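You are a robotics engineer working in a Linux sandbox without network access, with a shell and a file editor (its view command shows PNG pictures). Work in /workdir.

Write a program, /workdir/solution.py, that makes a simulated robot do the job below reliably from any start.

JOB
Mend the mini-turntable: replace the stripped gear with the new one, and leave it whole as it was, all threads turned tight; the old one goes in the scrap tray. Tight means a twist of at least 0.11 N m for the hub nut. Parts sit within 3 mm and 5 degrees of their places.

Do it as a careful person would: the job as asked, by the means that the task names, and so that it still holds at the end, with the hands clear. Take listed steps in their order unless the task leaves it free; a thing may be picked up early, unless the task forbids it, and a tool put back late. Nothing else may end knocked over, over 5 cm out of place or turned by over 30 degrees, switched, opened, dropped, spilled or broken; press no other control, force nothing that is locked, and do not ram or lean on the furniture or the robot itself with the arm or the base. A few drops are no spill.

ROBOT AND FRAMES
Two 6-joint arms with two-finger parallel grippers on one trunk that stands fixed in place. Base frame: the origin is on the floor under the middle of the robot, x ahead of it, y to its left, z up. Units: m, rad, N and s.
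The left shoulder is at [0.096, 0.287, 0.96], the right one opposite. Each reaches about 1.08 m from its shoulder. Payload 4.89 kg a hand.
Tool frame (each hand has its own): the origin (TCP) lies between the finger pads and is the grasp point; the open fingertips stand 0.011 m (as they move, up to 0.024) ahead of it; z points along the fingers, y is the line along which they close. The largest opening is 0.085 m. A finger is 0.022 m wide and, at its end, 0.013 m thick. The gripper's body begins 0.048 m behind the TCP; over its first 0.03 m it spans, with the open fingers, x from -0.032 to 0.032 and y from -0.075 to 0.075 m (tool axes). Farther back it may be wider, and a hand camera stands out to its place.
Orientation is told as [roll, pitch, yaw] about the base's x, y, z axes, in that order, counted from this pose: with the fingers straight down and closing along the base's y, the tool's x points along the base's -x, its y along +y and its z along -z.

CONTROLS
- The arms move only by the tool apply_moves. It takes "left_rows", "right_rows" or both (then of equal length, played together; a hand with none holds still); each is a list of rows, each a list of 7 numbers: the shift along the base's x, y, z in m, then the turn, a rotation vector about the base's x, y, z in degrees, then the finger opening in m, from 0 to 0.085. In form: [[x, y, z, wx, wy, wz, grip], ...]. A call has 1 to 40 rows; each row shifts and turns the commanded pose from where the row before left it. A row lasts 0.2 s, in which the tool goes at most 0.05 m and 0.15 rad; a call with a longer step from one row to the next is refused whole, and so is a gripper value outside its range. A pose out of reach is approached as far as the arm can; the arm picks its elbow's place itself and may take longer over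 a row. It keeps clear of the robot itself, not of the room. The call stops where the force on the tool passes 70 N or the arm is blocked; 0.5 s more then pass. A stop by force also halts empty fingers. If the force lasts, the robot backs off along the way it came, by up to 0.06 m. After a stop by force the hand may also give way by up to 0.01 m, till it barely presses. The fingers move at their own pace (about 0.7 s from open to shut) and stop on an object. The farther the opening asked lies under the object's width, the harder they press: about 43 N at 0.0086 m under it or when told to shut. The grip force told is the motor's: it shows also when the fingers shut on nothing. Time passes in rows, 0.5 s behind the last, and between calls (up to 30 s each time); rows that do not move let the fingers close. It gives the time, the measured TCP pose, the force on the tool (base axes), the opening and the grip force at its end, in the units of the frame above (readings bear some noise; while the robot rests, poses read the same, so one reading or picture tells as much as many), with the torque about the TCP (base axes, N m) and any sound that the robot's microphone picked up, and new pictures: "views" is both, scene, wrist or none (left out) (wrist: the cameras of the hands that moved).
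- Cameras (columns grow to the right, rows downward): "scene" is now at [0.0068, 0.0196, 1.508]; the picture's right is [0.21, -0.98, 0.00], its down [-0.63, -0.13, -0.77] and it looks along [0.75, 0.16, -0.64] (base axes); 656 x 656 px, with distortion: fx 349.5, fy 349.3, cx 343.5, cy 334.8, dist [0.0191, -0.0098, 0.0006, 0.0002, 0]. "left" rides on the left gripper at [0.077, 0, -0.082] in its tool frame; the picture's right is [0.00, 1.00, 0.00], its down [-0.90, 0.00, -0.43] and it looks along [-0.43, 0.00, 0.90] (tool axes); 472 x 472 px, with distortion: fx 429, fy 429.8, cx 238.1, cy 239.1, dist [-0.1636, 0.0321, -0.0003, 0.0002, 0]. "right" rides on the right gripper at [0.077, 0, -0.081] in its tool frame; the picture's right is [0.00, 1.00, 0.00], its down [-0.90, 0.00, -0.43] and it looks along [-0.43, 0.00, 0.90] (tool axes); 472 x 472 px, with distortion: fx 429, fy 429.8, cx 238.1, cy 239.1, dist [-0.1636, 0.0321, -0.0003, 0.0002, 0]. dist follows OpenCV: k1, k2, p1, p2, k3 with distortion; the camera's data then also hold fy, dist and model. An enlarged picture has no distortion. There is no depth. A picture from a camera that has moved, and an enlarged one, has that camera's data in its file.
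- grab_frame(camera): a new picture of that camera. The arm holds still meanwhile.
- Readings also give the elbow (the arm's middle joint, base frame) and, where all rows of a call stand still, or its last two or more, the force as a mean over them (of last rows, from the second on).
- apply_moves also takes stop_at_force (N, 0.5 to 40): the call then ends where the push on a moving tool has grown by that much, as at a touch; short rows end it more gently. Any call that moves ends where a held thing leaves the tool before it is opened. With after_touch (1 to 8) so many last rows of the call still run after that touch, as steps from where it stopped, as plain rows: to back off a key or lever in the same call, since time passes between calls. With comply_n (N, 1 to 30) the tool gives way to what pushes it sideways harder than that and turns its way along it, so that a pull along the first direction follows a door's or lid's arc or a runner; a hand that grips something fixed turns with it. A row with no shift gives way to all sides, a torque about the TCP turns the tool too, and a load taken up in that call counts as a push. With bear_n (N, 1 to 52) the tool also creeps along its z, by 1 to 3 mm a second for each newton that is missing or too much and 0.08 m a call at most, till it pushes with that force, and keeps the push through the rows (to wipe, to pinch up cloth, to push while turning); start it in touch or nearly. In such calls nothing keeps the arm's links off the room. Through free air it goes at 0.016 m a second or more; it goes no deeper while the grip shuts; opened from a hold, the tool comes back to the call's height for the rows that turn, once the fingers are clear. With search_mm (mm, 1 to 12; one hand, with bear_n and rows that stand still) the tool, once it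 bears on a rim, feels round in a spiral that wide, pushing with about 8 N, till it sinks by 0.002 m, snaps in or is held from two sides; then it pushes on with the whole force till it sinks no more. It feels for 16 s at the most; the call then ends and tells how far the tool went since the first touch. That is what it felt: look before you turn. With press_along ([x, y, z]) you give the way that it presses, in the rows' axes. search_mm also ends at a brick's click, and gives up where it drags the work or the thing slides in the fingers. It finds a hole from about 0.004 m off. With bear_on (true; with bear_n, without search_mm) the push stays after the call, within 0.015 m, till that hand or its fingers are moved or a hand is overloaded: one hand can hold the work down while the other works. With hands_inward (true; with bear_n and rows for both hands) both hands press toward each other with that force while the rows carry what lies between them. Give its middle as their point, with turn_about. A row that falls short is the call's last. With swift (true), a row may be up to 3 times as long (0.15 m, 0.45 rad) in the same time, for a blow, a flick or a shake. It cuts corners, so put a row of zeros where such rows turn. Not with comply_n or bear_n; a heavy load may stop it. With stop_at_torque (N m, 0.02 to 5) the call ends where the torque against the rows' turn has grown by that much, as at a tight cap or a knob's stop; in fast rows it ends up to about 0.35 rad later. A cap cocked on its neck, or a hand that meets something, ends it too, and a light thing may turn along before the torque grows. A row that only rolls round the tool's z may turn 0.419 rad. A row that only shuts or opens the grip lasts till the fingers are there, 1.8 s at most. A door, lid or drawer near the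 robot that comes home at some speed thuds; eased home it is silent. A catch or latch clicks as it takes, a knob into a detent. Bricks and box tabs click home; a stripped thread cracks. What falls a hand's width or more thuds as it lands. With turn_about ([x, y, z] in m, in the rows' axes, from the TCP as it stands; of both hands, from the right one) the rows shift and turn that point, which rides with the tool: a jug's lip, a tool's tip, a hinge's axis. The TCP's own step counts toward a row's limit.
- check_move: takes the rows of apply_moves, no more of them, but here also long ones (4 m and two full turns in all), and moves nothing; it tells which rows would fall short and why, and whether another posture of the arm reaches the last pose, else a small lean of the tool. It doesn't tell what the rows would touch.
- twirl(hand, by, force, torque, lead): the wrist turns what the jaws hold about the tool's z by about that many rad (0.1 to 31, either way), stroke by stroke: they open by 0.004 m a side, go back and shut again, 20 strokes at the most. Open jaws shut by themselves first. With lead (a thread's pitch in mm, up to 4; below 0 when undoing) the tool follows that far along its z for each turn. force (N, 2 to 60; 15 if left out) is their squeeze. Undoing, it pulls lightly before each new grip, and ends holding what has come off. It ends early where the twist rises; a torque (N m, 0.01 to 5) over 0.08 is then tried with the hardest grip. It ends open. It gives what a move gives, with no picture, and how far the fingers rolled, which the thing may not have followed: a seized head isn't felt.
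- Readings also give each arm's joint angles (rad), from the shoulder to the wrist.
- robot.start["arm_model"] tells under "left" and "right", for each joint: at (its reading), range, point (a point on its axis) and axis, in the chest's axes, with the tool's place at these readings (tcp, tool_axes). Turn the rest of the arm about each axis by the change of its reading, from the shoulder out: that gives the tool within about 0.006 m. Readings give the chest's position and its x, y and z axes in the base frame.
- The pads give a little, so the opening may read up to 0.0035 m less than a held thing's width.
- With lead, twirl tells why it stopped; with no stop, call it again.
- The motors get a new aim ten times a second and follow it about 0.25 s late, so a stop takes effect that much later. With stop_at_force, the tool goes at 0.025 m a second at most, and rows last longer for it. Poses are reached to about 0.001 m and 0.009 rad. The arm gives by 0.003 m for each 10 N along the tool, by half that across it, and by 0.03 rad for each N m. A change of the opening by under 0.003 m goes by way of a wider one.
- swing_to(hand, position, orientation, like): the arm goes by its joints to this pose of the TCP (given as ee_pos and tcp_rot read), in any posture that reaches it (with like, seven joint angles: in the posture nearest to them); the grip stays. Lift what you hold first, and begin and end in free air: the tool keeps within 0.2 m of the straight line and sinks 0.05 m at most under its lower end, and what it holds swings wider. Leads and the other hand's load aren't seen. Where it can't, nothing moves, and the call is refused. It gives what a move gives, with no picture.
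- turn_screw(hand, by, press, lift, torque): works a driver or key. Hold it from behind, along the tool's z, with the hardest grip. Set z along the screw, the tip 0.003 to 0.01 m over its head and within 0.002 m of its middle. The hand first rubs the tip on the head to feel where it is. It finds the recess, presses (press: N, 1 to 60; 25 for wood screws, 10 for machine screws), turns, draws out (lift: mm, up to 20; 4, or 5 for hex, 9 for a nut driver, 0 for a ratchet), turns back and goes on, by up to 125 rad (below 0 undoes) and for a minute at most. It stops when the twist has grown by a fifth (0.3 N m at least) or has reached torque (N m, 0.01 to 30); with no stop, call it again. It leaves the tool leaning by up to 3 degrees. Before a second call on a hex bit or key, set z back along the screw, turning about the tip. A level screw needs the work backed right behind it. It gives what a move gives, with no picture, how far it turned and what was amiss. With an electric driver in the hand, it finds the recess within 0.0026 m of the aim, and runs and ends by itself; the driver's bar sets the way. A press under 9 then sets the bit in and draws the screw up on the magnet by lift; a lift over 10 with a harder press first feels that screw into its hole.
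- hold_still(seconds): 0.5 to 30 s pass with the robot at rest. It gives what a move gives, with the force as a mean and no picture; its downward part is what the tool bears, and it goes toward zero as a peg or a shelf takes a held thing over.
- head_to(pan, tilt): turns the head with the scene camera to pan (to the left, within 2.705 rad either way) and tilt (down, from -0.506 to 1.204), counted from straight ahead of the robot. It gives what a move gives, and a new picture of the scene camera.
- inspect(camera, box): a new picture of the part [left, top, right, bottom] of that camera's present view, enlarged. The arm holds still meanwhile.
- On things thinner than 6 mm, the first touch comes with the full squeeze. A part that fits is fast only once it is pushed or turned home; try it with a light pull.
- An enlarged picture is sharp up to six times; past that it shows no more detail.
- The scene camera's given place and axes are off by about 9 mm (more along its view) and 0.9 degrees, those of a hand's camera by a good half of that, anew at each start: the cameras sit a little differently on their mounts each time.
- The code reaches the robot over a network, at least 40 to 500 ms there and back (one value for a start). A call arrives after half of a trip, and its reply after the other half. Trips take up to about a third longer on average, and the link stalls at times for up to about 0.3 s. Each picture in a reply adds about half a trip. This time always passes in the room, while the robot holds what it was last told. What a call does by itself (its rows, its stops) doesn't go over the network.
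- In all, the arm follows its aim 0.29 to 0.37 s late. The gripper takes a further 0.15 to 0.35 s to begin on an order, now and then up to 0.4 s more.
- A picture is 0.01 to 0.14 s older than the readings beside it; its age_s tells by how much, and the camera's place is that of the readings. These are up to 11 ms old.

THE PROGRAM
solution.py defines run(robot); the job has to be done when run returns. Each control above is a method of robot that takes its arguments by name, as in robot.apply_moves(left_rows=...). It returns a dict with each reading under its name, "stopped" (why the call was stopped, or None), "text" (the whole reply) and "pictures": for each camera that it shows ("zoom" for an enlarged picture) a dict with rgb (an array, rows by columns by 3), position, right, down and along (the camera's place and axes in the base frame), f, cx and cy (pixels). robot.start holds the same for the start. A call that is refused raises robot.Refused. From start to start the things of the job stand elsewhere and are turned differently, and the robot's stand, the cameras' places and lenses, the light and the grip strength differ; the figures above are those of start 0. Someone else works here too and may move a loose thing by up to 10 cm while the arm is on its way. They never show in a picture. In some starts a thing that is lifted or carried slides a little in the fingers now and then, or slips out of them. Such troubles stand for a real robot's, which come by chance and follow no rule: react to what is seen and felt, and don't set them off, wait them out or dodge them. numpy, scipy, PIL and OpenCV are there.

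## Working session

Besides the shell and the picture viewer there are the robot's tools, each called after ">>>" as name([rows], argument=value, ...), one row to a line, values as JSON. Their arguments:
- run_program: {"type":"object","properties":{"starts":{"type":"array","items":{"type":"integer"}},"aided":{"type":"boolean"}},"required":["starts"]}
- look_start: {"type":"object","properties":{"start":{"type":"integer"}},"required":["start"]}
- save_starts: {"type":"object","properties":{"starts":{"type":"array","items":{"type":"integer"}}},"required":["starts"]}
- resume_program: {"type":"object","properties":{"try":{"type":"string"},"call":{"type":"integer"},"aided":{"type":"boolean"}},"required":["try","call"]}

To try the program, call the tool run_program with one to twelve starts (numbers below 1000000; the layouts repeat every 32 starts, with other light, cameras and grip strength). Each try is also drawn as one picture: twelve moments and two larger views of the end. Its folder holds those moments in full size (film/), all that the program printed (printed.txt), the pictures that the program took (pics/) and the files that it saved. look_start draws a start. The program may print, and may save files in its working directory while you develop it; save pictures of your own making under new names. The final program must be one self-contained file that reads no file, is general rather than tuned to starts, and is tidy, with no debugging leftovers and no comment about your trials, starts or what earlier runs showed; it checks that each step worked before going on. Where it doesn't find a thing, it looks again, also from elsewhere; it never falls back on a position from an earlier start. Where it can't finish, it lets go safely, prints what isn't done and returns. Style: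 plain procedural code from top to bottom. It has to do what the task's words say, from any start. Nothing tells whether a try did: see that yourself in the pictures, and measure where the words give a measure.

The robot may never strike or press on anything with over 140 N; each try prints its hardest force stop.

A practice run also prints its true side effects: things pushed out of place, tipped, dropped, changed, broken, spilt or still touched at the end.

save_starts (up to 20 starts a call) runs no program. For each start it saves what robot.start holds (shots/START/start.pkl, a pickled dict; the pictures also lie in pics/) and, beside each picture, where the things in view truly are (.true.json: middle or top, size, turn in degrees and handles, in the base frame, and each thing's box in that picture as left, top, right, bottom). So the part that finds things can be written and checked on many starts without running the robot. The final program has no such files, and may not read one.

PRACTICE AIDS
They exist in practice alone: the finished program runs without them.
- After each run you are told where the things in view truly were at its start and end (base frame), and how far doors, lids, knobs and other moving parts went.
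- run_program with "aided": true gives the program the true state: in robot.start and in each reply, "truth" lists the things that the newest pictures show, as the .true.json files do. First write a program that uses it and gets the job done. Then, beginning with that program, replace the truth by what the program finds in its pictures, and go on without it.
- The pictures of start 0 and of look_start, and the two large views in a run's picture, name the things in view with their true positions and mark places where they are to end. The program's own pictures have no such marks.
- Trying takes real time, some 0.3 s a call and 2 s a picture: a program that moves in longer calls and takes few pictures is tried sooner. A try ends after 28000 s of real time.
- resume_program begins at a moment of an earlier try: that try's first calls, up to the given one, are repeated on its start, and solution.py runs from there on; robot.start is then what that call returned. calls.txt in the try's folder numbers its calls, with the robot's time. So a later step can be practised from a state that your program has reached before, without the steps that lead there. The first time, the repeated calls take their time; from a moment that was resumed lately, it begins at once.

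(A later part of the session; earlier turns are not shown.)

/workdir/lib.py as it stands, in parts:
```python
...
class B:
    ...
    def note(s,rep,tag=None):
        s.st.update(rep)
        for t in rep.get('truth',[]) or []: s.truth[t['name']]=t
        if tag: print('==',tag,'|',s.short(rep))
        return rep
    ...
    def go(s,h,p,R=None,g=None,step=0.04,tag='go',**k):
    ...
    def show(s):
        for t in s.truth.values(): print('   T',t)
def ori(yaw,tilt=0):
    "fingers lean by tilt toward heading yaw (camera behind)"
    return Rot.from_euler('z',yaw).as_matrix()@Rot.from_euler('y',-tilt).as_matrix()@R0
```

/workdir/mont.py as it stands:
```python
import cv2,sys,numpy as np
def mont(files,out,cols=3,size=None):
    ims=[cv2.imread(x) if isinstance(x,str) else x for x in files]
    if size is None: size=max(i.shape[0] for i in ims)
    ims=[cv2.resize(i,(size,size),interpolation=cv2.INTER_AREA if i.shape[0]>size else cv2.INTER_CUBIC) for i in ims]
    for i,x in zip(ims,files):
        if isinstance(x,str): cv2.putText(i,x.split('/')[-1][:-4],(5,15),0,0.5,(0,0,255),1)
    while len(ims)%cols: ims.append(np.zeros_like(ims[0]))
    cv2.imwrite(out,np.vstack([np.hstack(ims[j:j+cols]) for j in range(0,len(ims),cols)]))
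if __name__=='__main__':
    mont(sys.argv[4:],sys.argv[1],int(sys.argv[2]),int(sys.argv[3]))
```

View /workdir/v/m.png

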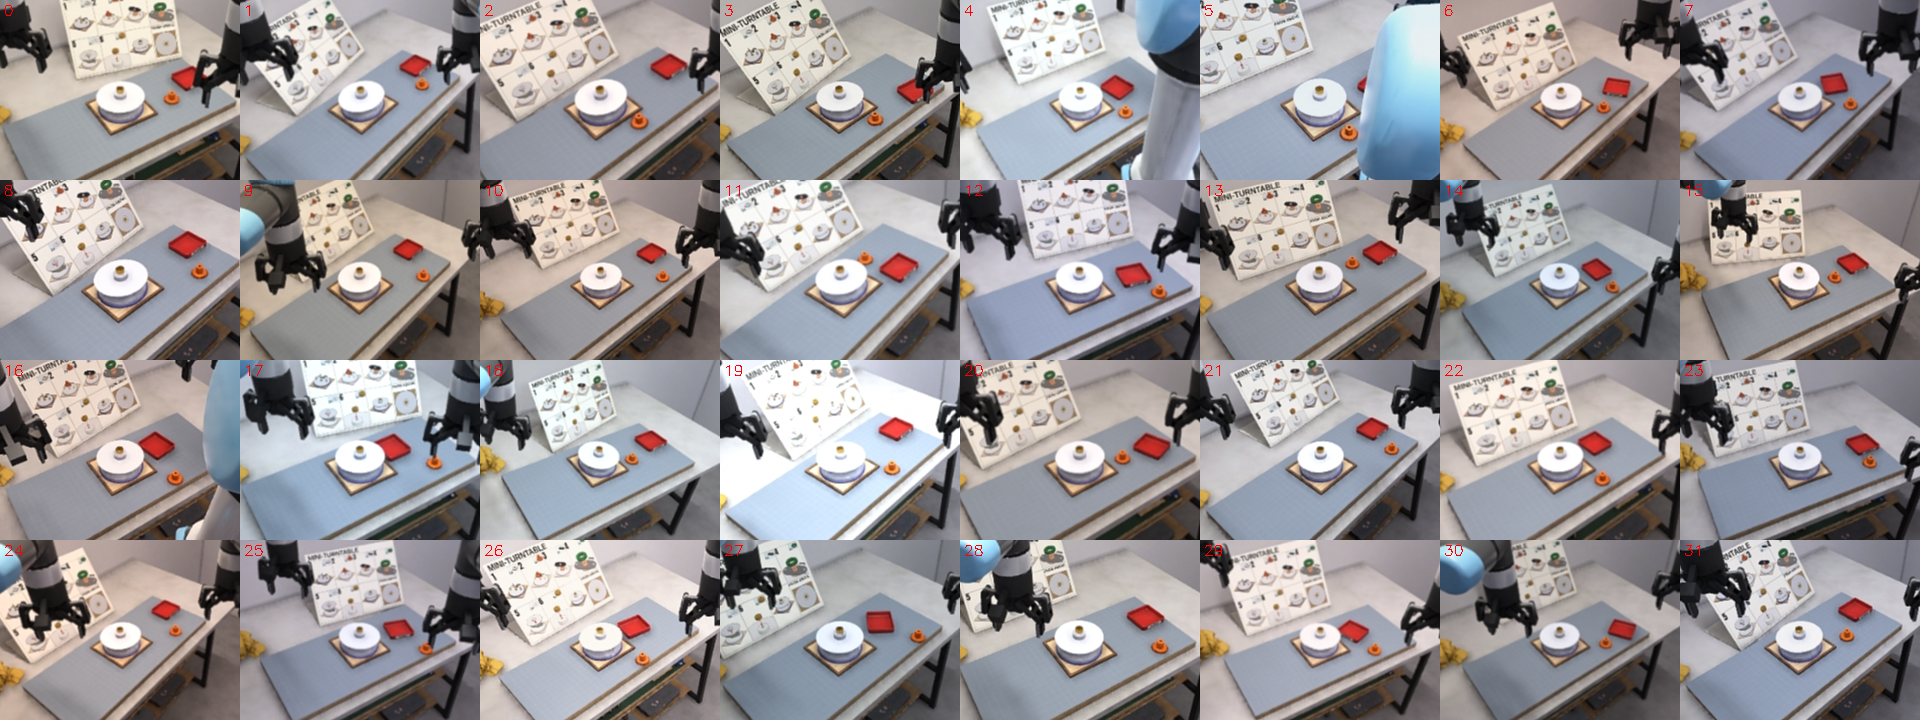

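```bash
cd /workdir; cat > geo.py <<'EOF'
import numpy as np, cv2, json
from scipy.spatial.transform import Rotation as Rot
from scipy.optimize import least_squares
def load(path):
    d=json.load(open(path+'.json')); d['rgb']=cv2.imread(path+'.png')[:,:,::-1].copy(); return d
def cam(p,m=np.zeros(6)):
    R=np.array([p['right'],p['down'],p['along']]).T
    u,_,vt=np.linalg.svd(R); R=u@vt
    return dict(R=R@Rot.from_rotvec(m[3:]).as_matrix(),p=np.array(p['position'])+R@m[:3],f=p['f'],fy=p.get('fy',p['f']),cx=p['cx'],cy=p['cy'],dist=np.array(p.get('dist',[0]*5),float))
def project(c,P):
    q=(P-c['p'])@c['R']; x=q[...,0]/q[...,2]; y=q[...,1]/q[...,2]
    k1,k2,p1,p2,k3=c['dist']; r=x*x+y*y; g=1+r*(k1+r*(k2+r*k3))
    return np.stack([c['f']*(x*g+2*p1*x*y+p2*(r+2*x*x))+c['cx'],c['fy']*(y*g+p1*(r+2*y*y)+2*p2*x*y)+c['cy']],-1)
def circle(r,z,c=(0,0),n=60):
    a=np.arange(n)*2*np.pi/n; N=np.c_[np.cos(a),np.sin(a),0*a]
    return N*r+[c[0],c[1],z],N
def poly(V,z,step=0.003):
    P=[];N=[];V=np.array(V,float)
    for a,b in zip(V,np.roll(V,-1,0)):
        L=np.linalg.norm(b-a); n=max(1,int(L/step)); t=(np.arange(n)+1)/(n+1)
        for s in t: P.append([*(a+(b-a)*s),z]); N.append([(b-a)[1]/L,-(b-a)[0]/L,0])
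    return np.array(P),np.array(N)
def rectify(p,m,c0,z,half,res=0.0002,yaw=0):
    g=np.arange(-half,half,res); X,Y=np.meshgrid(g,-g)
    P=np.stack([X,Y,0*X],-1)@Rot.from_euler('z',yaw).as_matrix().T+[c0[0],c0[1],z]
    uv=project(cam(p,m),P).astype(np.float32)
    return cv2.remap(p['rgb'],uv[...,0],uv[...,1],cv2.INTER_CUBIC)
def edges(p,c,P,N,L):
    img=p.setdefault('_f',cv2.GaussianBlur(p['rgb'].astype(np.float32),(0,0),0.7))
    T=np.cross([0,0,1],N); uv=project(c,P); t=project(c,P+1e-4*T)-uv; t/=np.linalg.norm(t,axis=1)[:,None]
    n=np.c_[t[:,1],-t[:,0]]; s=np.arange(-L-1,L+1.01,0.5)
    prof=0
    for k in (-1,0,1):
        q=(uv[:,None]+s[None,:,None]*n[:,None]+k*t[:,None]).astype(np.float32)
        prof=prof+cv2.remap(img,q[...,0],q[...,1],cv2.INTER_LINEAR,borderMode=cv2.BORDER_REPLICATE)/3
    g=np.linalg.norm(prof[:,2:]-prof[:,:-2],axis=2); s=s[1:-1]
    pk=(g[:,1:-1]>=g[:,2:])&(g[:,1:-1]>=g[:,:-2])
    w=g[:,1:-1]*pk*np.exp(-0.5*(s[1:-1]/(0.7*L))**2); i=w.argmax(1)+1; r=np.arange(len(P))
    a,b,d=g[r,i-1],g[r,i],g[r,i+1]; off=s[i]+0.5*np.clip(0.5*(a-d)/(a-2*b+d-1e-6),-1,1)
    ok=(w.max(1)>0)&(b>4)&(uv.min(1)>3)&(uv.max(1)<img.shape[0]-4)
    return uv+off[:,None]*n,n,ok
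def solve(par,free,items,Ls=(8,5,3,2,2),prior={}):
    "items: list of (picture, fn(par)->(P,N), facing)"
    def mount(q): return np.array([q[k] for k in ('tx','ty','tz','rx','ry','rz')])
    for L in Ls:
        obs=[]
        for p,fn,facing in items:
            c=cam(p,mount(par)); P,N=fn(par); e,n,ok=edges(p,c,P,N,L)
            d=c['p']-P; f=(d*N).sum(1)/np.linalg.norm(d,axis=1)
            if facing: ok&=f*facing>0.05
            obs.append((e,n,ok))
        def res(x,split=False):
            q=dict(par); q.update(zip(free,x)); out=[]
            for (p,fn,_),(e,n,ok) in zip(items,obs):
                out.append(((project(cam(p,mount(q)),fn(q)[0])-e)*n).sum(1)[ok])
            if split: return out
            return np.concatenate(out+[[(q[k]-v)/s for k,(v,s) in prior.items()]])
        r=least_squares(res,[par[k] for k in free],loss='cauchy',f_scale=max(0.3,L/6),x_scale=1e-3,max_nfev=15)
        par=dict(par); par.update(zip(free,r.x))
    return par,res(r.x,True),obs
def draw(par,items,obs,z=2):
    m=np.array([par[k] for k in ('tx','ty','tz','rx','ry','rz')]); ims={}
    for (p,fn,_),(e,n,ok) in zip(items,obs):
        im=ims.setdefault(id(p),cv2.resize(p['rgb'][:,:,::-1],None,fx=z,fy=z,interpolation=cv2.INTER_CUBIC))
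        for q in project(cam(p,m),fn(par)[0])[ok]: cv2.circle(im,tuple(np.round(((q+.5)*z-.5)*16).astype(int)),16,(0,0,255),-1,cv2.LINE_AA,4)
    return list(ims.values())
EOF
cat > m1.py <<'EOF'
from geo import *; from mont import mont
V=[load('runs/005_start0/pics/'+n) for n in ('002_left','005_left','008_left','013_left')]+[load('runs/006_start0/pics/'+n) for n in ('005_left','008_left','011_left')]
par=dict(tx=0,ty=0,tz=0,rx=0,ry=0,rz=0,x=0.796,y=0.265,rp=0.075,zp=0.8195,rn=0.012,rb=0.0033,zn=0.8505,hf=0.087,zf=0.773,yaw=-np.pi/4,zp2=0.8195)
def sq(q,h,z):
    P,N=poly([(1,1),(-1,1),(-1,-1),(1,-1)],0,0.1); R=Rot.from_euler('z',q['yaw']).as_matrix()
    P=P*h; return P@R.T+[q['x'],q['y'],z],N@R.T
items=[]
for i,p in enumerate(V):
    items.append((p,lambda q:circle(q['rp'],q['zp'],(q['x'],q['y']),100),0))
    if i<4:
        items.append((p,lambda q:circle(q['rn'],q['zn'],(q['x'],q['y']),40),-1))
        items.append((p,lambda q:circle(q['rb'],q['zn'],(q['x'],q['y']),20),0))
par,r,obs=solve(par,['tx','ty','rx','ry','rz','x','y','zp'],items,Ls=(25,15,8,5,3))
par,r,obs=solve(par,['tx','ty','rx','ry','rz','x','y','zp','tz','rn','rb'],items,Ls=(5,3,2,2))
print({k:round(v*1000,2) for k,v in par.items()}); print([(len(x),round(float(np.median(abs(x))),2)) for x in r])
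json.dump(par,open('par0.json','w'))
mont(draw(par,items,obs)[:6],'v/m.png',3,640)
EOF
python3 m1.py
```

```text
{'tx': np.float64(11.63), 'ty': np.float64(0.84), 'tz': np.float64(3.21), 'rx': np.float64(-8.63), 'ry': np.float64(-77.86), 'rz': np.float64(135.54), 'x': np.float64(794.98), 'y': np.float64(264.25), 'rp': 75.0, 'zp': np.float64(819.42), 'rn': np.float64(11.59), 'rb': np.float64(3.31), 'zn': 850.5, 'hf': 87.0, 'zf': 773.0, 'yaw': -785.4, 'zp2': 819.5}
[(100, 0.22), (20, 0.29), (20, 0.27), (100, 0.17), (21, 0.25), (20, 0.06), (100, 0.19), (21, 0.21), (20, 0.08), (88, 0.12), (21, 0.29), (20, 0.08), (87, 0.43), (89, 0.28), (90, 0.2)]
```

View /workdir/v/m.png

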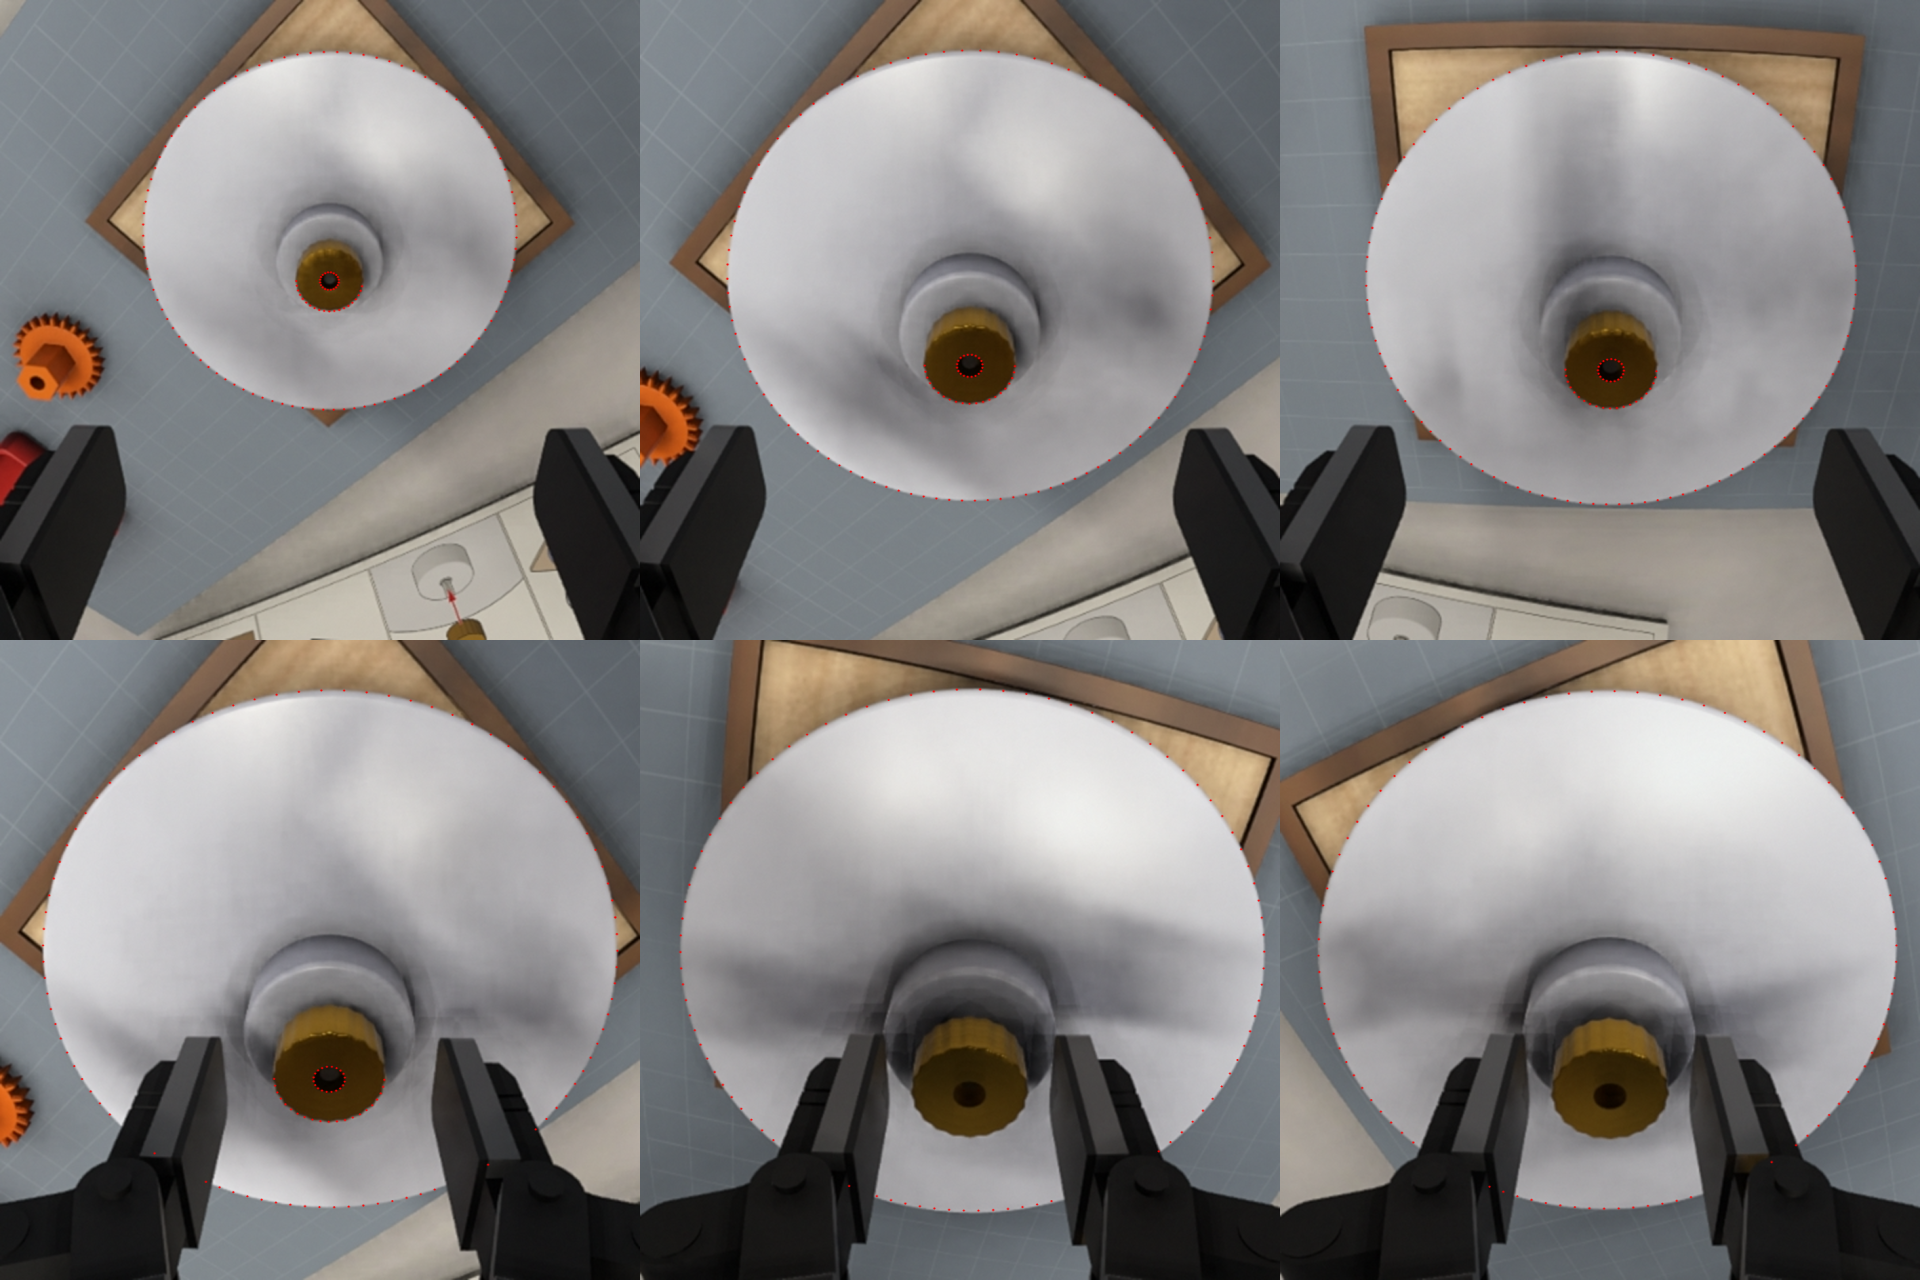

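```bash
cd /workdir; cat > solution.py <<'EOF'
import sys; sys.path.insert(0,'/workdir')
from lib import *
def run(robot):
    b=B(robot); h='left'
    b.note(robot.hold_still(seconds=0.5),'hold')
    b.grip[h]=0.085
    c=np.array([0.7955,0.2652,0.82])
    def view(t,yaw,tilt,d,side=0,up=0):
        R=ori(yaw,tilt); along=R@np.array([-0.43,0,0.903]); down=R@np.array([-0.903,0,-0.43])
        camp=np.array(t)-d*along+side*R[:,1]+up*down
        b.go(h,camp-R@np.array([0.077,0,-0.082]),R,tag='v',views='wrist')
    view(c,0,0,0.24,0,0.02)
    view(c,0,0,0.22,0.05,0.04)
    view(c,0,0,0.22,-0.05,0.0)
    view(c,0,-0.35,0.22,0,0.02)
    view(c,0,0.25,0.24,0,0.03)
    view(c,1.3,0,0.2,0,0.02)
    view(c,2.6,0,0.2,0.03,0.02)
    view(c,2.6,0.3,0.22,0.0,0.02)
    view(c,0.6,0,0.2,0,0.02)
    view(c,-1.3,0,0.2,-0.03,0.02)
    view([0.873,0.115,0.78],-0.3,0,0.22,0,0.02)
    view([0.99,0.07,0.77],-0.3,0.25,0.32,0,0.02)
    view([0.873,0.115,0.78],0.4,0,0.2,0,0.0)
    if 'clock' in robot.start and robot.start['clock']>100:
        for t in ([0.65,0.218,0.78],[0.675,0.342,0.77],[0.683,0.464,0.77],[0.559,0.388,0.77]):
            view(t,0.4,0,0.22,0,0.02); view(t,-1.0,0,0.2,0,0.0)
        b.go(h,[0.5,0.55,1.1],ori(0))
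        b.note(robot.grab_frame(camera='scene'))
        b.note(robot.inspect(camera='scene',box=[190,240,440,490]))
    b.show()
EOF
```

```text
(no output)
```

>>> run_program(starts=[0], aided=true)

```text
start 0: the program ran to its end; ended at 34 s after 14 calls; force stops 0; side effects: none; picture: runs/013_start0/film.png
truly, at the start (base frame, m): gear middle [0.873, 0.115, 0.781], turned 114.0 degrees; mini-turntable platter middle [0.796, 0.265, 0.826], turned -45.0 degrees; hub nut middle [0.796, 0.265, 0.844], turned -45.0 degrees; scrap tray top [0.99, 0.07, 0.769], turned -45.0 degrees; mini-turntable base middle [0.796, 0.265, 0.807], turned -45.0 degrees; repair board middle [0.781, 0.251, 0.756], turned -45.0 degrees; yellow painting t-shirt middle [0.664, 0.759, 0.784]
truly, at the end (base frame, m): gear middle [0.873, 0.115, 0.781], turned 114.0 degrees; mini-turntable platter middle [0.796, 0.265, 0.826], turned -45.0 degrees; scrap tray top [0.99, 0.07, 0.769], turned -45.0 degrees; scrap tray middle [0.99, 0.07, 0.776], turned -45.0 degrees; mini-turntable base middle [0.796, 0.265, 0.807], turned -45.0 degrees; repair board middle [0.781, 0.251, 0.756], turned -45.0 degrees; turntable leaflet middle [1.135, 0.344, 0.873], turned -58.0 degrees
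-0.302, 2.597] ; wrist_force: [-0.3, 0.1, 0.3] ; mean force: [-0.66, 0.29, 0.83] ; torque: [0.04, -0.01, 0.0] ; grip_width: 0.0853 ; finger_force: 0.1
== v | clock: 23.3 ; ee_pos: [0.8023, 0.2705, 0.9277] ; tcp_rot: [0.004, 0.0, 0.602] ; wrist_force: [0.2, 0.6, 0.1] ; mean force: [0.02, 0.0, 0.07] ; torque: [-0.05, -0.01, -0.01] ; grip_width: 0.0853 ; finger_force: 0.1
== v | clock: 27.3 ; ee_pos: [0.7684, 0.2478, 0.9279] ; tcp_rot: [0.002, -0.002, -1.297] ; wrist_force: [-0.7, 0.1, 0.4] ; mean force: [0.05, 0.13, 0.53] ; torque: [-0.03, 0.03, 0.02] ; grip_width: 0.0853 ; finger_force: 0.1
== v | clock: 30.1 ; ee_pos: [0.8738, 0.1144, 0.9062] ; tcp_rot: [0.002, 0.002, -0.298] ; wrist_force: [0.2, -0.2, 0.6] ; mean force: [0.13, -0.36, 0.14] ; torque: [0.0, -0.04, -0.03] ; grip_width: 0.0853 ; finger_force: 0.0
== v | clock: 31.7 ; ee_pos: [0.8998, 0.0969, 0.9705] ; tcp_rot: [0.003, -0.253, -0.298] ; wrist_force: [-0.3, 0.6, 0.0] ; mean force: [0.1, -0.06, 0.43] ; torque: [-0.01, 0.02, 0.03] ; grip_width: 0.0853 ; finger_force: 0.1
== v | clock: 34.1 ; ee_pos: [0.8649, 0.1111, 0.8795] ; tcp_rot: [0.002, -0.004, 0.4] ; wrist_force: [0.2, 0.3, -0.2] ; mean force: [-0.33, -0.19, 0.1] ; torque: [0.02, 0.02, -0.02] ; grip_width: 0.0853 ; finger_force: 0.1
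   T {'name': 'gear', 'centre': [0.873, 0.115, 0.781], 'size': [0.051, 0.051, 0.032], 'yaw': 114.0, 'tilt': 0, 'foot_top_z': [0.765, 0.797]}
   T {'name': 'mini-turntable platter', 'centre': [0.796, 0.265, 0.826], 'size': [0.15, 0.15, 0.022], 'yaw': -45.0, 'tilt': 0, 'foot_top_z': [0.815, 0.836]}
   T {'name': 'hub nut', 'centre': [0.796, 0.265, 0.844], 'size': [0.024, 0.024, 0.014], 'yaw': -45.0, 'tilt': 0, 'foot_top_z': [0.837, 0.851]}
   T {'name': 'scrap tray', 'centre': [0.99, 0.07, 0.776], 'size': [0.1, 0.09, 0.022], 'yaw': -45.0, 'tilt': 0, 'foot_top_z': [0.765, 0.787]}
   T {'name': 'mini-turntable base', 'centre': [0.796, 0.265, 0.807], 'size': [0.152, 0.152, 0.084], 'yaw': -45.0, 'tilt': 0, 'foot_top_z': [0.765, 0.849]}
   T {'name': 'repair board', 'centre': [0.781, 0.251, 0.756], 'size': [0.68, 0.3, 0.033], 'yaw': -45.0, 'tilt': 0, 'foot_top_z': [0.74, 0.773]}
   T {'name': 'yellow painting t-shirt', 'centre': [0.664, 0.759, 0.784], 'corners': [[0.656, 0.858, 0.802], [0.55, 0.746, 0.743], [0.723, 0.61, 0.747], [0.796, 0.748, 0.742]], 'top_z': 0.884}
   T {'name': 'turntable leaflet', 'centre': [1.135, 0.344, 0.873], 'size': [0.42, 0.193, 0.265], 'yaw': -58.0, 'tilt': 0, 'foot_top_z': [0.74, 1.005]}
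```

>>> resume_program(try="008_start0", call=87, aided=true)

```text
start 0: the program ran to its end; ended at 382 s after 25 calls; force stops 0; side effects: none; picture: runs/014_start0/film.png
truly, at the start (base frame, m): gear middle [0.873, 0.115, 0.781], turned 114.0 degrees; mini-turntable platter middle [0.796, 0.265, 0.826], turned -45.0 degrees; hub nut middle [0.796, 0.265, 0.844], turned -45.0 degrees; scrap tray top [0.99, 0.07, 0.769], turned -45.0 degrees; mini-turntable base middle [0.796, 0.265, 0.807], turned -45.0 degrees; repair board middle [0.781, 0.251, 0.756], turned -45.0 degrees; yellow painting t-shirt middle [0.664, 0.759, 0.784]
truly, at the end (base frame, m): gear middle [0.873, 0.115, 0.781], turned 114.0 degrees; gear bridge middle [0.683, 0.464, 0.768], turned -45.0 degrees; slip ring middle [0.675, 0.342, 0.769], turned -45.0 degrees; mini-turntable platter middle [0.559, 0.388, 0.776], turned -45.0 degrees; hub nut middle [0.613, 0.265, 0.772], turned 32.0 degrees; stripped gear middle [0.65, 0.218, 0.781], turned -45.0 degrees; scrap tray top [0.99, 0.071, 0.769], turned -45.0 degrees; yellow painting t-shirt middle [0.664, 0.759, 0.784]
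; ee_pos: [0.6791, 0.4712, 0.8696] ; tcp_rot: [0.004, -0.005, -1.0] ; wrist_force: [-0.8, -0.3, -0.8] ; mean force: [-0.17, 0.12, -0.13] ; torque: [-0.02, -0.01, 0.03] ; grip_width: 0.0853 ; finger_force: 0.1
== v | clock: 375.8 ; ee_pos: [0.5597, 0.3884, 0.8961] ; tcp_rot: [0.007, -0.003, 0.4] ; wrist_force: [0.1, 0.1, 0.0] ; mean force: [-0.39, -0.39, 0.22] ; torque: [0.02, 0.03, 0.02] ; grip_width: 0.0853 ; finger_force: 0.1
== v | clock: 379.0 ; ee_pos: [0.555, 0.3947, 0.8695] ; tcp_rot: [0.003, -0.004, -0.999] ; wrist_force: [-0.3, 0.0, -0.3] ; mean force: [0.0, 0.01, 0.07] ; torque: [0.02, 0.0, 0.04] ; grip_width: 0.0853 ; finger_force: 0.2
== go | clock: 381.8 ; ee_pos: [0.501, 0.5498, 1.1] ; tcp_rot: [0.009, -0.003, 0.0] ; wrist_force: [0.5, 0.5, -0.3] ; mean force: [-0.41, -0.22, 0.64] ; torque: [0.04, 0.0, 0.01] ; grip_width: 0.0853 ; finger_force: 0.1
   T {'name': 'gear', 'centre': [0.873, 0.115, 0.781], 'size': [0.051, 0.051, 0.032], 'yaw': 114.0, 'tilt': 0, 'foot_top_z': [0.765, 0.797]}
   T {'name': 'gear bridge', 'centre': [0.683, 0.464, 0.768], 'size': [0.116, 0.054, 0.006], 'yaw': -45.0, 'tilt': 0, 'foot_top_z': [0.765, 0.771]}
   T {'name': 'slip ring', 'centre': [0.675, 0.342, 0.769], 'size': [0.054, 0.054, 0.008], 'yaw': -45.0, 'tilt': 0, 'foot_top_z': [0.765, 0.773]}
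   T {'name': 'mini-turntable platter', 'centre': [0.559, 0.388, 0.776], 'size': [0.15, 0.15, 0.022], 'yaw': -45.0, 'tilt': 0, 'foot_top_z': [0.765, 0.787]}
   T {'name': 'hub nut', 'centre': [0.613, 0.265, 0.772], 'size': [0.024, 0.024, 0.014], 'yaw': 32.0, 'tilt': 0, 'foot_top_z': [0.765, 0.779]}
   T {'name': 'stripped gear', 'centre': [0.65, 0.218, 0.781], 'size': [0.051, 0.048, 0.032], 'yaw': -45.0, 'tilt': 0, 'foot_top_z': [0.765, 0.797]}
   T {'name': 'scrap tray', 'top': [0.99, 0.071, 0.769], 'size': [0.094, 0.084], 'yaw': -45.0}
   T {'name': 'mini-turntable base', 'centre': [0.796, 0.265, 0.807], 'size': [0.152, 0.152, 0.084], 'yaw': -45.0, 'tilt': 0, 'foot_top_z': [0.765, 0.849]}
   T {'name': 'repair board', 'centre': [0.781, 0.251, 0.756], 'size': [0.68, 0.3, 0.033], 'yaw': -45.0, 'tilt': 0, 'foot_top_z': [0.74, 0.773]}
   T {'name': 'turntable leaflet', 'centre': [1.135, 0.344, 0.873], 'size': [0.42, 0.193, 0.265], 'yaw': -58.0, 'tilt': 0, 'foot_top_z': [0.74, 1.005]}
   T {'name': 'yellow painting t-shirt', 'centre': [0.664, 0.759, 0.784], 'corners': [[0.656, 0.858, 0.802], [0.55, 0.746, 0.743], [0.723, 0.61, 0.747], [0.796, 0.748, 0.742]], 'top_z': 0.884}
```

```bash
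cd /workdir; ls runs/013_start0/pics/*.png | tail -n 13 | xargs -n1 basename | tr '\n' ' '; echo; ls runs/014_start0/pics/*.png | xargs -n1 basename | tr '\n' ' '; python3 mont.py v/m.png 6 315 $(ls runs/013_start0/pics/*.png | tail -n 13) $(ls runs/014_start0/pics/*.png | tail -n 23)
```

```text
002_left.png 003_left.png 005_left.png 006_left.png 007_left.png 009_left.png 010_left.png 012_left.png 013_left.png 015_left.png 016_left.png 018_left.png 019_left.png 
103_zoom.png 105_left.png 106_left.png 107_left.png 108_left.png 109_left.png 110_left.png 111_left.png 113_left.png 114_left.png 115_left.png 116_left.png 117_left.png 118_left.png 119_left.png 121_left.png 122_left.png 123_left.png 124_left.png 125_left.png 126_left.png 128_left.png 130_scene.png 131_zoom.png 
```

View /workdir/v/m.png

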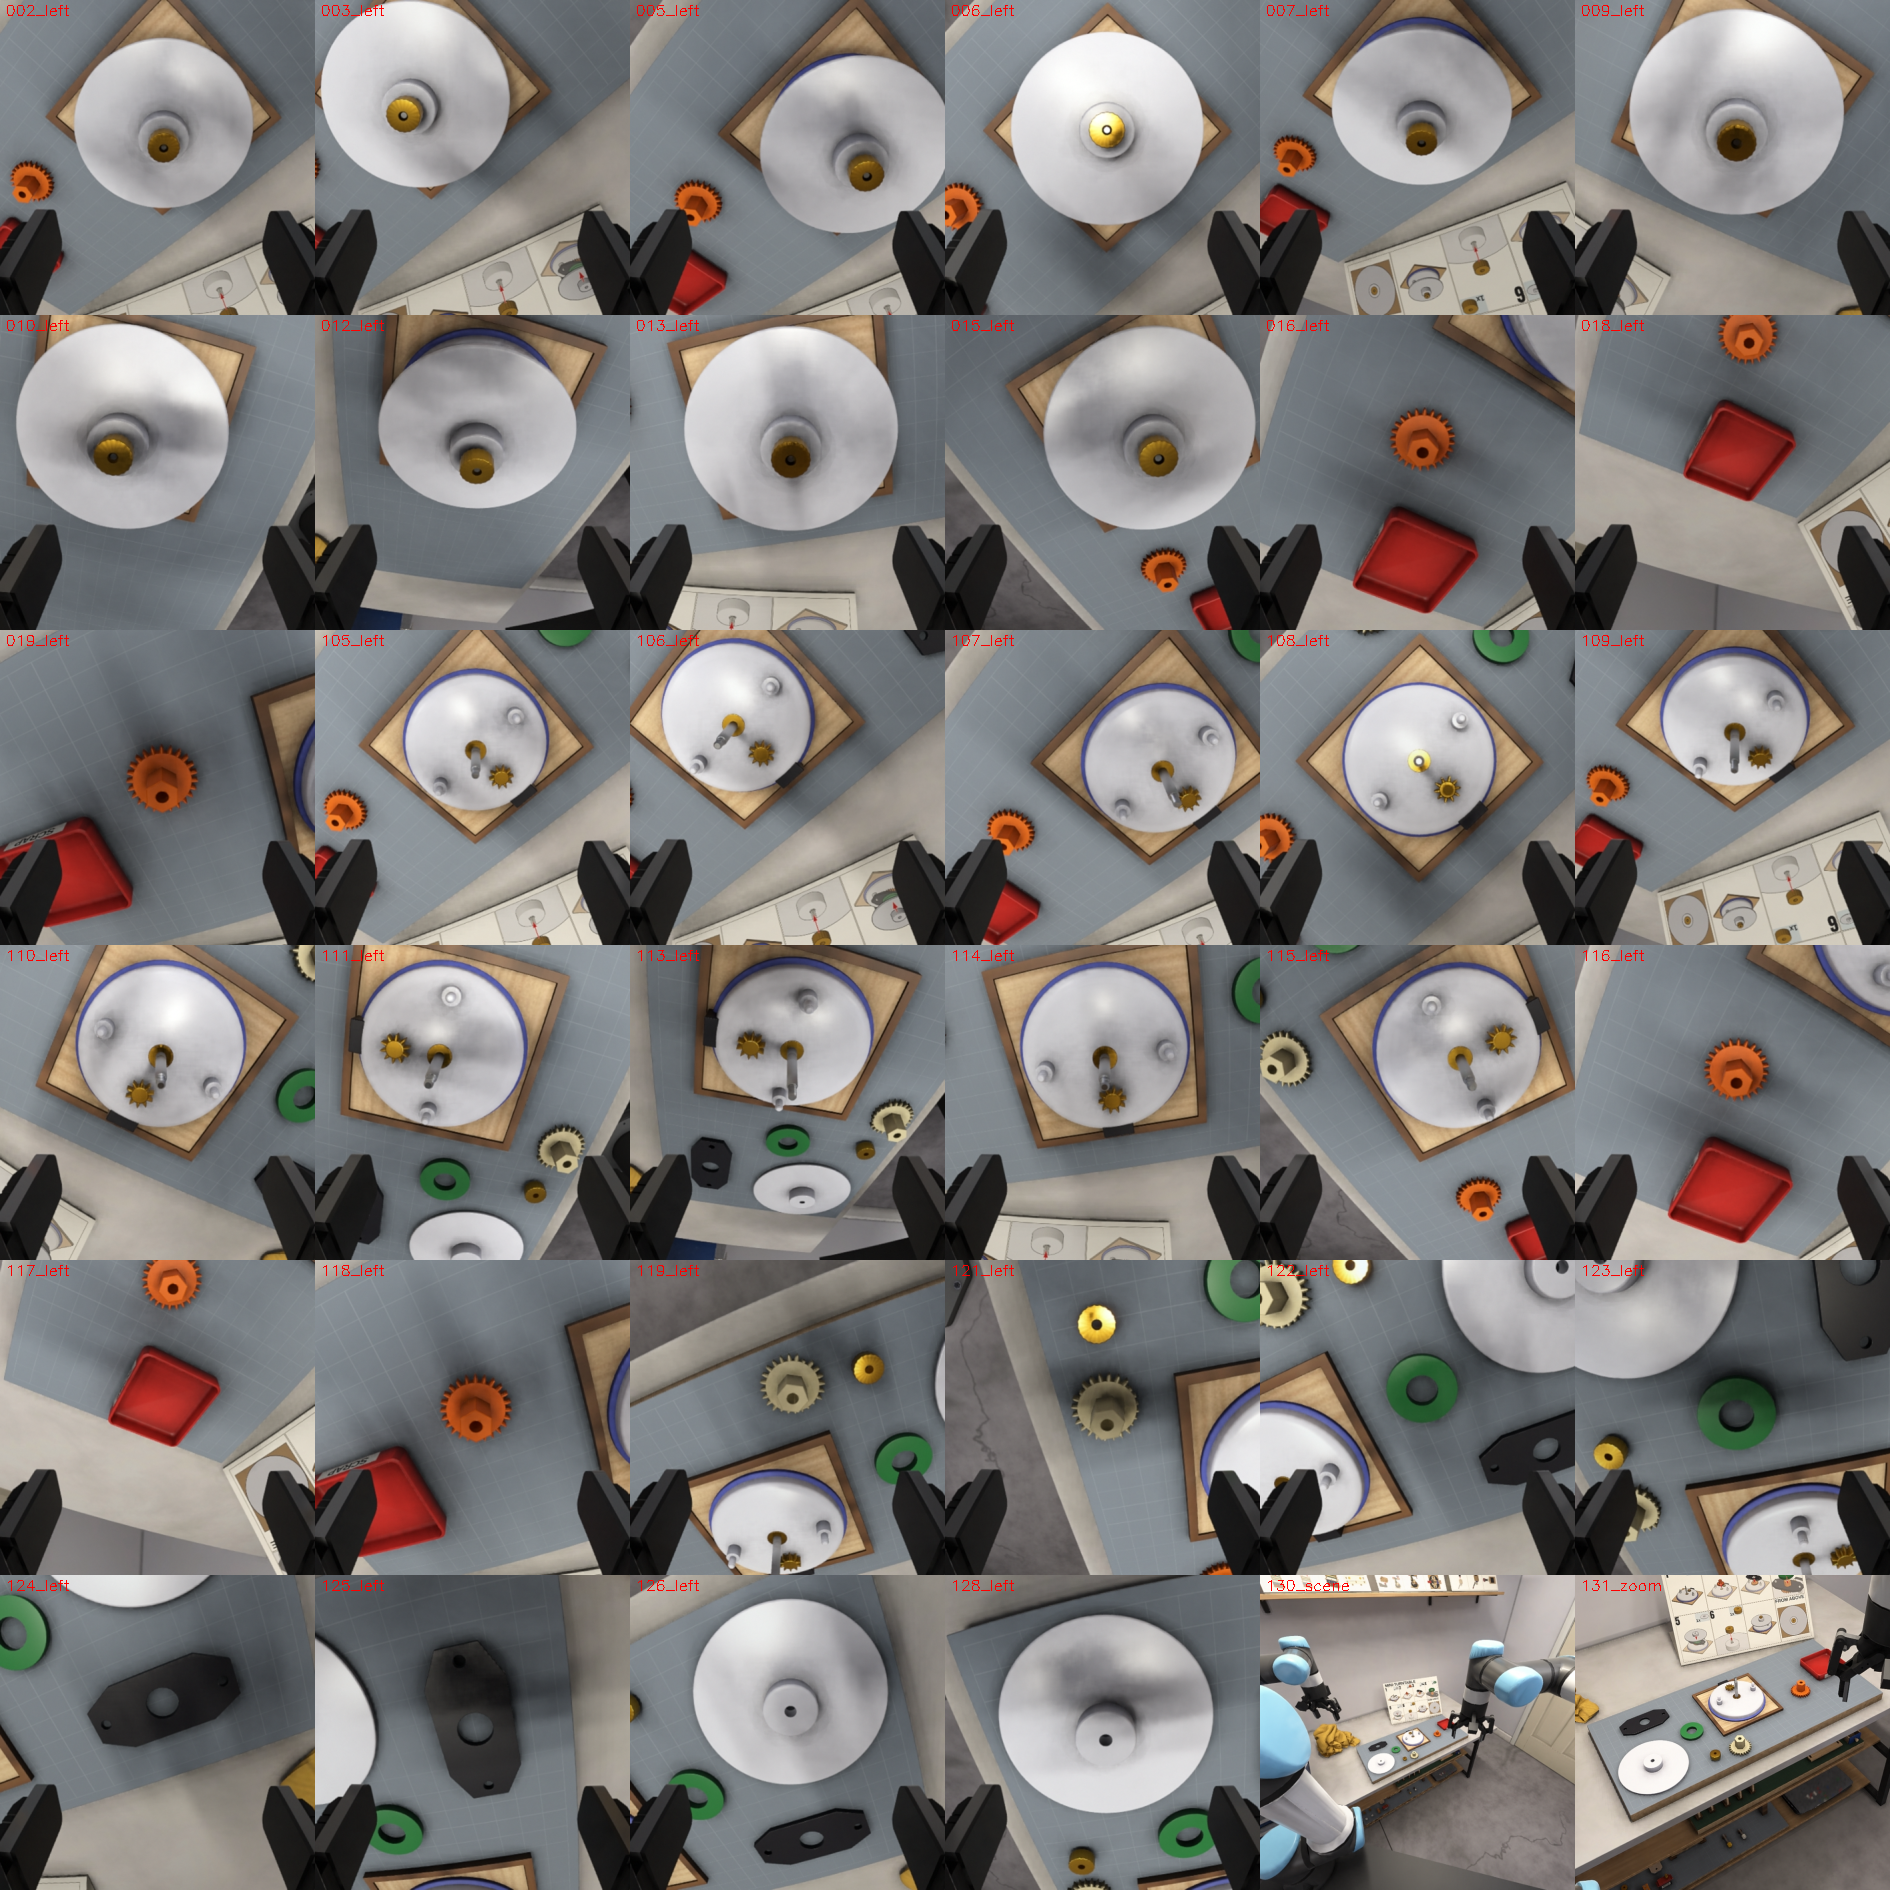

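```bash
cd /workdir; cat > m1.py <<'EOF'
from geo import *; from mont import mont
import glob
V=[load(f[:-4]) for f in sorted(glob.glob('runs/013_start0/pics/*_left.png'))[1:11]]
par=dict(tx=0,ty=0,tz=0,rx=0,ry=0,rz=0,x=0.7955,y=0.2652,rp=0.075,zp=0.8195,rn=0.012,rb=0.0033,zn=0.8505,hf=0.087,zf=0.773,yaw=-np.pi/4,zp2=0.817,rp2=0.075,rh=0.02,zh=0.8365,fx=0.7955,fy=0.2652)
def sq(q,h,z):
    P,N=poly([(1,1),(-1,1),(-1,-1),(1,-1)],0,0.1); R=Rot.from_euler('z',q['yaw']).as_matrix()
    P=P*h; return P@R.T+[q['fx'],q['fy'],z],N@R.T
items=[]
for i,p in enumerate(V):
    items.append((p,lambda q:circle(q['rp'],q['zp'],(q['x'],q['y']),100),-1))
    items.append((p,lambda q:circle(q['rn'],q['zn'],(q['x'],q['y']),40),-1))
    items.append((p,lambda q:circle(q['rb'],q['zn'],(q['x'],q['y']),20),0))
M=['tx','ty','tz','rx','ry','rz']
pr={'tx':(0,.01),'ty':(0,.01),'tz':(0,.01),'rx':(0,.02),'ry':(0,.02),'rz':(0,.02)}
par,r,obs=solve(par,M,items,Ls=(25,15,8,5,3),prior=pr)
par,r,obs=solve(par,M+['x','y','zp','zn','rn','rb','rp'],items,Ls=(5,3,2,2))
print({k:round(float(v)*1000,2) for k,v in par.items()}); print([(len(x),round(float(np.median(abs(x))),2)) for x in r])
for p in V:
    items.append((p,lambda q:circle(q['rp2'],q['zp2'],(q['x'],q['y']),100),1))
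    items.append((p,lambda q:sq(q,q['hf'],q['zf']),0))
par,r,obs=solve(par,['rp2','zp2','hf','zf','yaw'],items[30:],Ls=(8,5,3,2,2))
par,r,obs=solve(par,M+['x','y','zp','zn','rn','rb','rp','rp2','zp2','hf','zf','yaw','fx','fy'],items,Ls=(2,2))
print({k:round(float(v)*1000,2) for k,v in par.items()}); print([(len(x),round(float(np.median(abs(x))),2)) for x in r])
json.dump(par,open('par0.json','w'))
mont(draw(par,items,obs)[2:8],'v/m.png',3,640)
EOF
python3 m1.py
```

```text
{'tx': -0.09, 'ty': 0.81, 'tz': 2.16, 'rx': -8.19, 'ry': -9.88, 'rz': -5.14, 'x': 794.87, 'y': 264.3, 'rp': 74.67, 'zp': 820.68, 'rn': 11.61, 'rb': 3.28, 'zn': 851.54, 'hf': 87.0, 'zf': 773.0, 'yaw': -785.4, 'zp2': 817.0, 'rp2': 75.0, 'rh': 20.0, 'zh': 836.5, 'fx': 795.5, 'fy': 265.2}
[(77, 0.11), (20, 0.15), (20, 0.05), (77, 0.09), (20, 0.21), (20, 0.12), (54, 0.14), (20, 0.19), (20, 0.21), (100, 0.11), (40, 0.84), (20, 0.12), (67, 0.18), (21, 0.24), (20, 0.27), (95, 0.24), (20, 0.35), (20, 0.41), (86, 0.41), (21, 0.34), (20, 0.46), (66, 0.18), (20, 0.19), (20, 0.25), (94, 0.21), (21, 0.21), (20, 0.38), (86, 0.17), (20, 0.28), (20, 0.15)]
{'tx': -0.05, 'ty': 0.87, 'tz': 2.09, 'rx': -8.06, 'ry': -10.07, 'rz': -4.87, 'x': 794.88, 'y': 264.31, 'rp': 74.68, 'zp': 820.73, 'rn': 11.61, 'rb': 3.28, 'zn': 851.6, 'hf': 84.2, 'zf': 773.68, 'yaw': -785.63, 'zp2': 820.7, 'rp2': 75.08, 'rh': 20.0, 'zh': 836.5, 'fx': 794.97, 'fy': 264.28}
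[(77, 0.09), (20, 0.15), (20, 0.05), (77, 0.08), (20, 0.21), (20, 0.1), (54, 0.11), (20, 0.19), (20, 0.27), (100, 0.12), (40, 0.73), (20, 0.14), (67, 0.21), (21, 0.23), (20, 0.27), (95, 0.28), (20, 0.38), (20, 0.39), (86, 0.4), (21, 0.26), (20, 0.4), (66, 0.17), (20, 0.21), (20, 0.25), (94, 0.21), (21, 0.21), (20, 0.36), (86, 0.16), (20, 0.3), (20, 0.18), (0, nan), (50, 0.19), (0, nan), (32, 0.17), (21, 0.22), (42, 0.19), (0, nan), (48, 0.24), (27, 0.58), (38, 0.5), (0, nan), (40, 0.23), (0, nan), (34, 0.82), (28, 0.69), (33, 0.12), (0, nan), (37, 0.25), (0, nan), (33, 0.17)]
numpy/_core/fromnumeric.py:3860: RuntimeWarning: Mean of empty slice.
  return _methods._mean(a, axis=axis, dtype=dtype,
numpy/_core/_methods.py:144: RuntimeWarning: invalid value encountered in scalar divide
  ret = ret.dtype.type(ret / rcount)
```

```bash
cd /workdir; cat > m2.py <<'EOF'
from geo import *; from mont import mont
par=json.load(open('par0.json')); m=np.array([par[k] for k in ('tx','ty','tz','rx','ry','rz')])
c=(par['x'],par['y']); dz=0.001
def grid(im,half,res,step=0.01):
    im=im[:,:,::-1].copy()
    for g in np.arange(-np.floor(half/step)*step,half,step):
        k=int(round((g+half)/res))
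        ov=im.copy(); cv2.line(ov,(k,0),(k,len(im)),(0,255,255),1); cv2.line(ov,(0,len(im)-k),(len(im),len(im)-k),(0,255,255),1)
        im=cv2.addWeighted(im,0.7,ov,0.3,0)
        cv2.putText(im,'%d'%round(g*1000),(k+1,10),0,0.35,(0,0,255),1); cv2.putText(im,'%d'%round(g*1000),(0,len(im)-k-1),0,0.35,(0,0,255),1)
    return im
def rv(f,c,z,half,yaw=-np.pi/4,step=0.01):
    res=2*half/640
    return grid(rectify(load(f),m,c,z+dz,half,res,yaw)[:640,:640],half,res,step)
ims=[rv('runs/014_start0/pics/108_left',c,0.775,0.096),
rv('runs/008_start0/pics/062_left',c,0.807,0.064),
rv('runs/008_start0/pics/082_zoom',c,0.798,0.032,step=0.005),
rv('runs/008_start0/pics/082_zoom',c,0.822,0.016,step=0.002),
rv('runs/014_start0/pics/116_left',(0.9895,0.0695),0.787,0.064),
rv('runs/007_start0/pics/026_zoom',c,0.849,0.008,step=0.001)]
mont(ims,'v/m.png',3,640)
EOF
python3 m2.py
```

```text
(no output)
```

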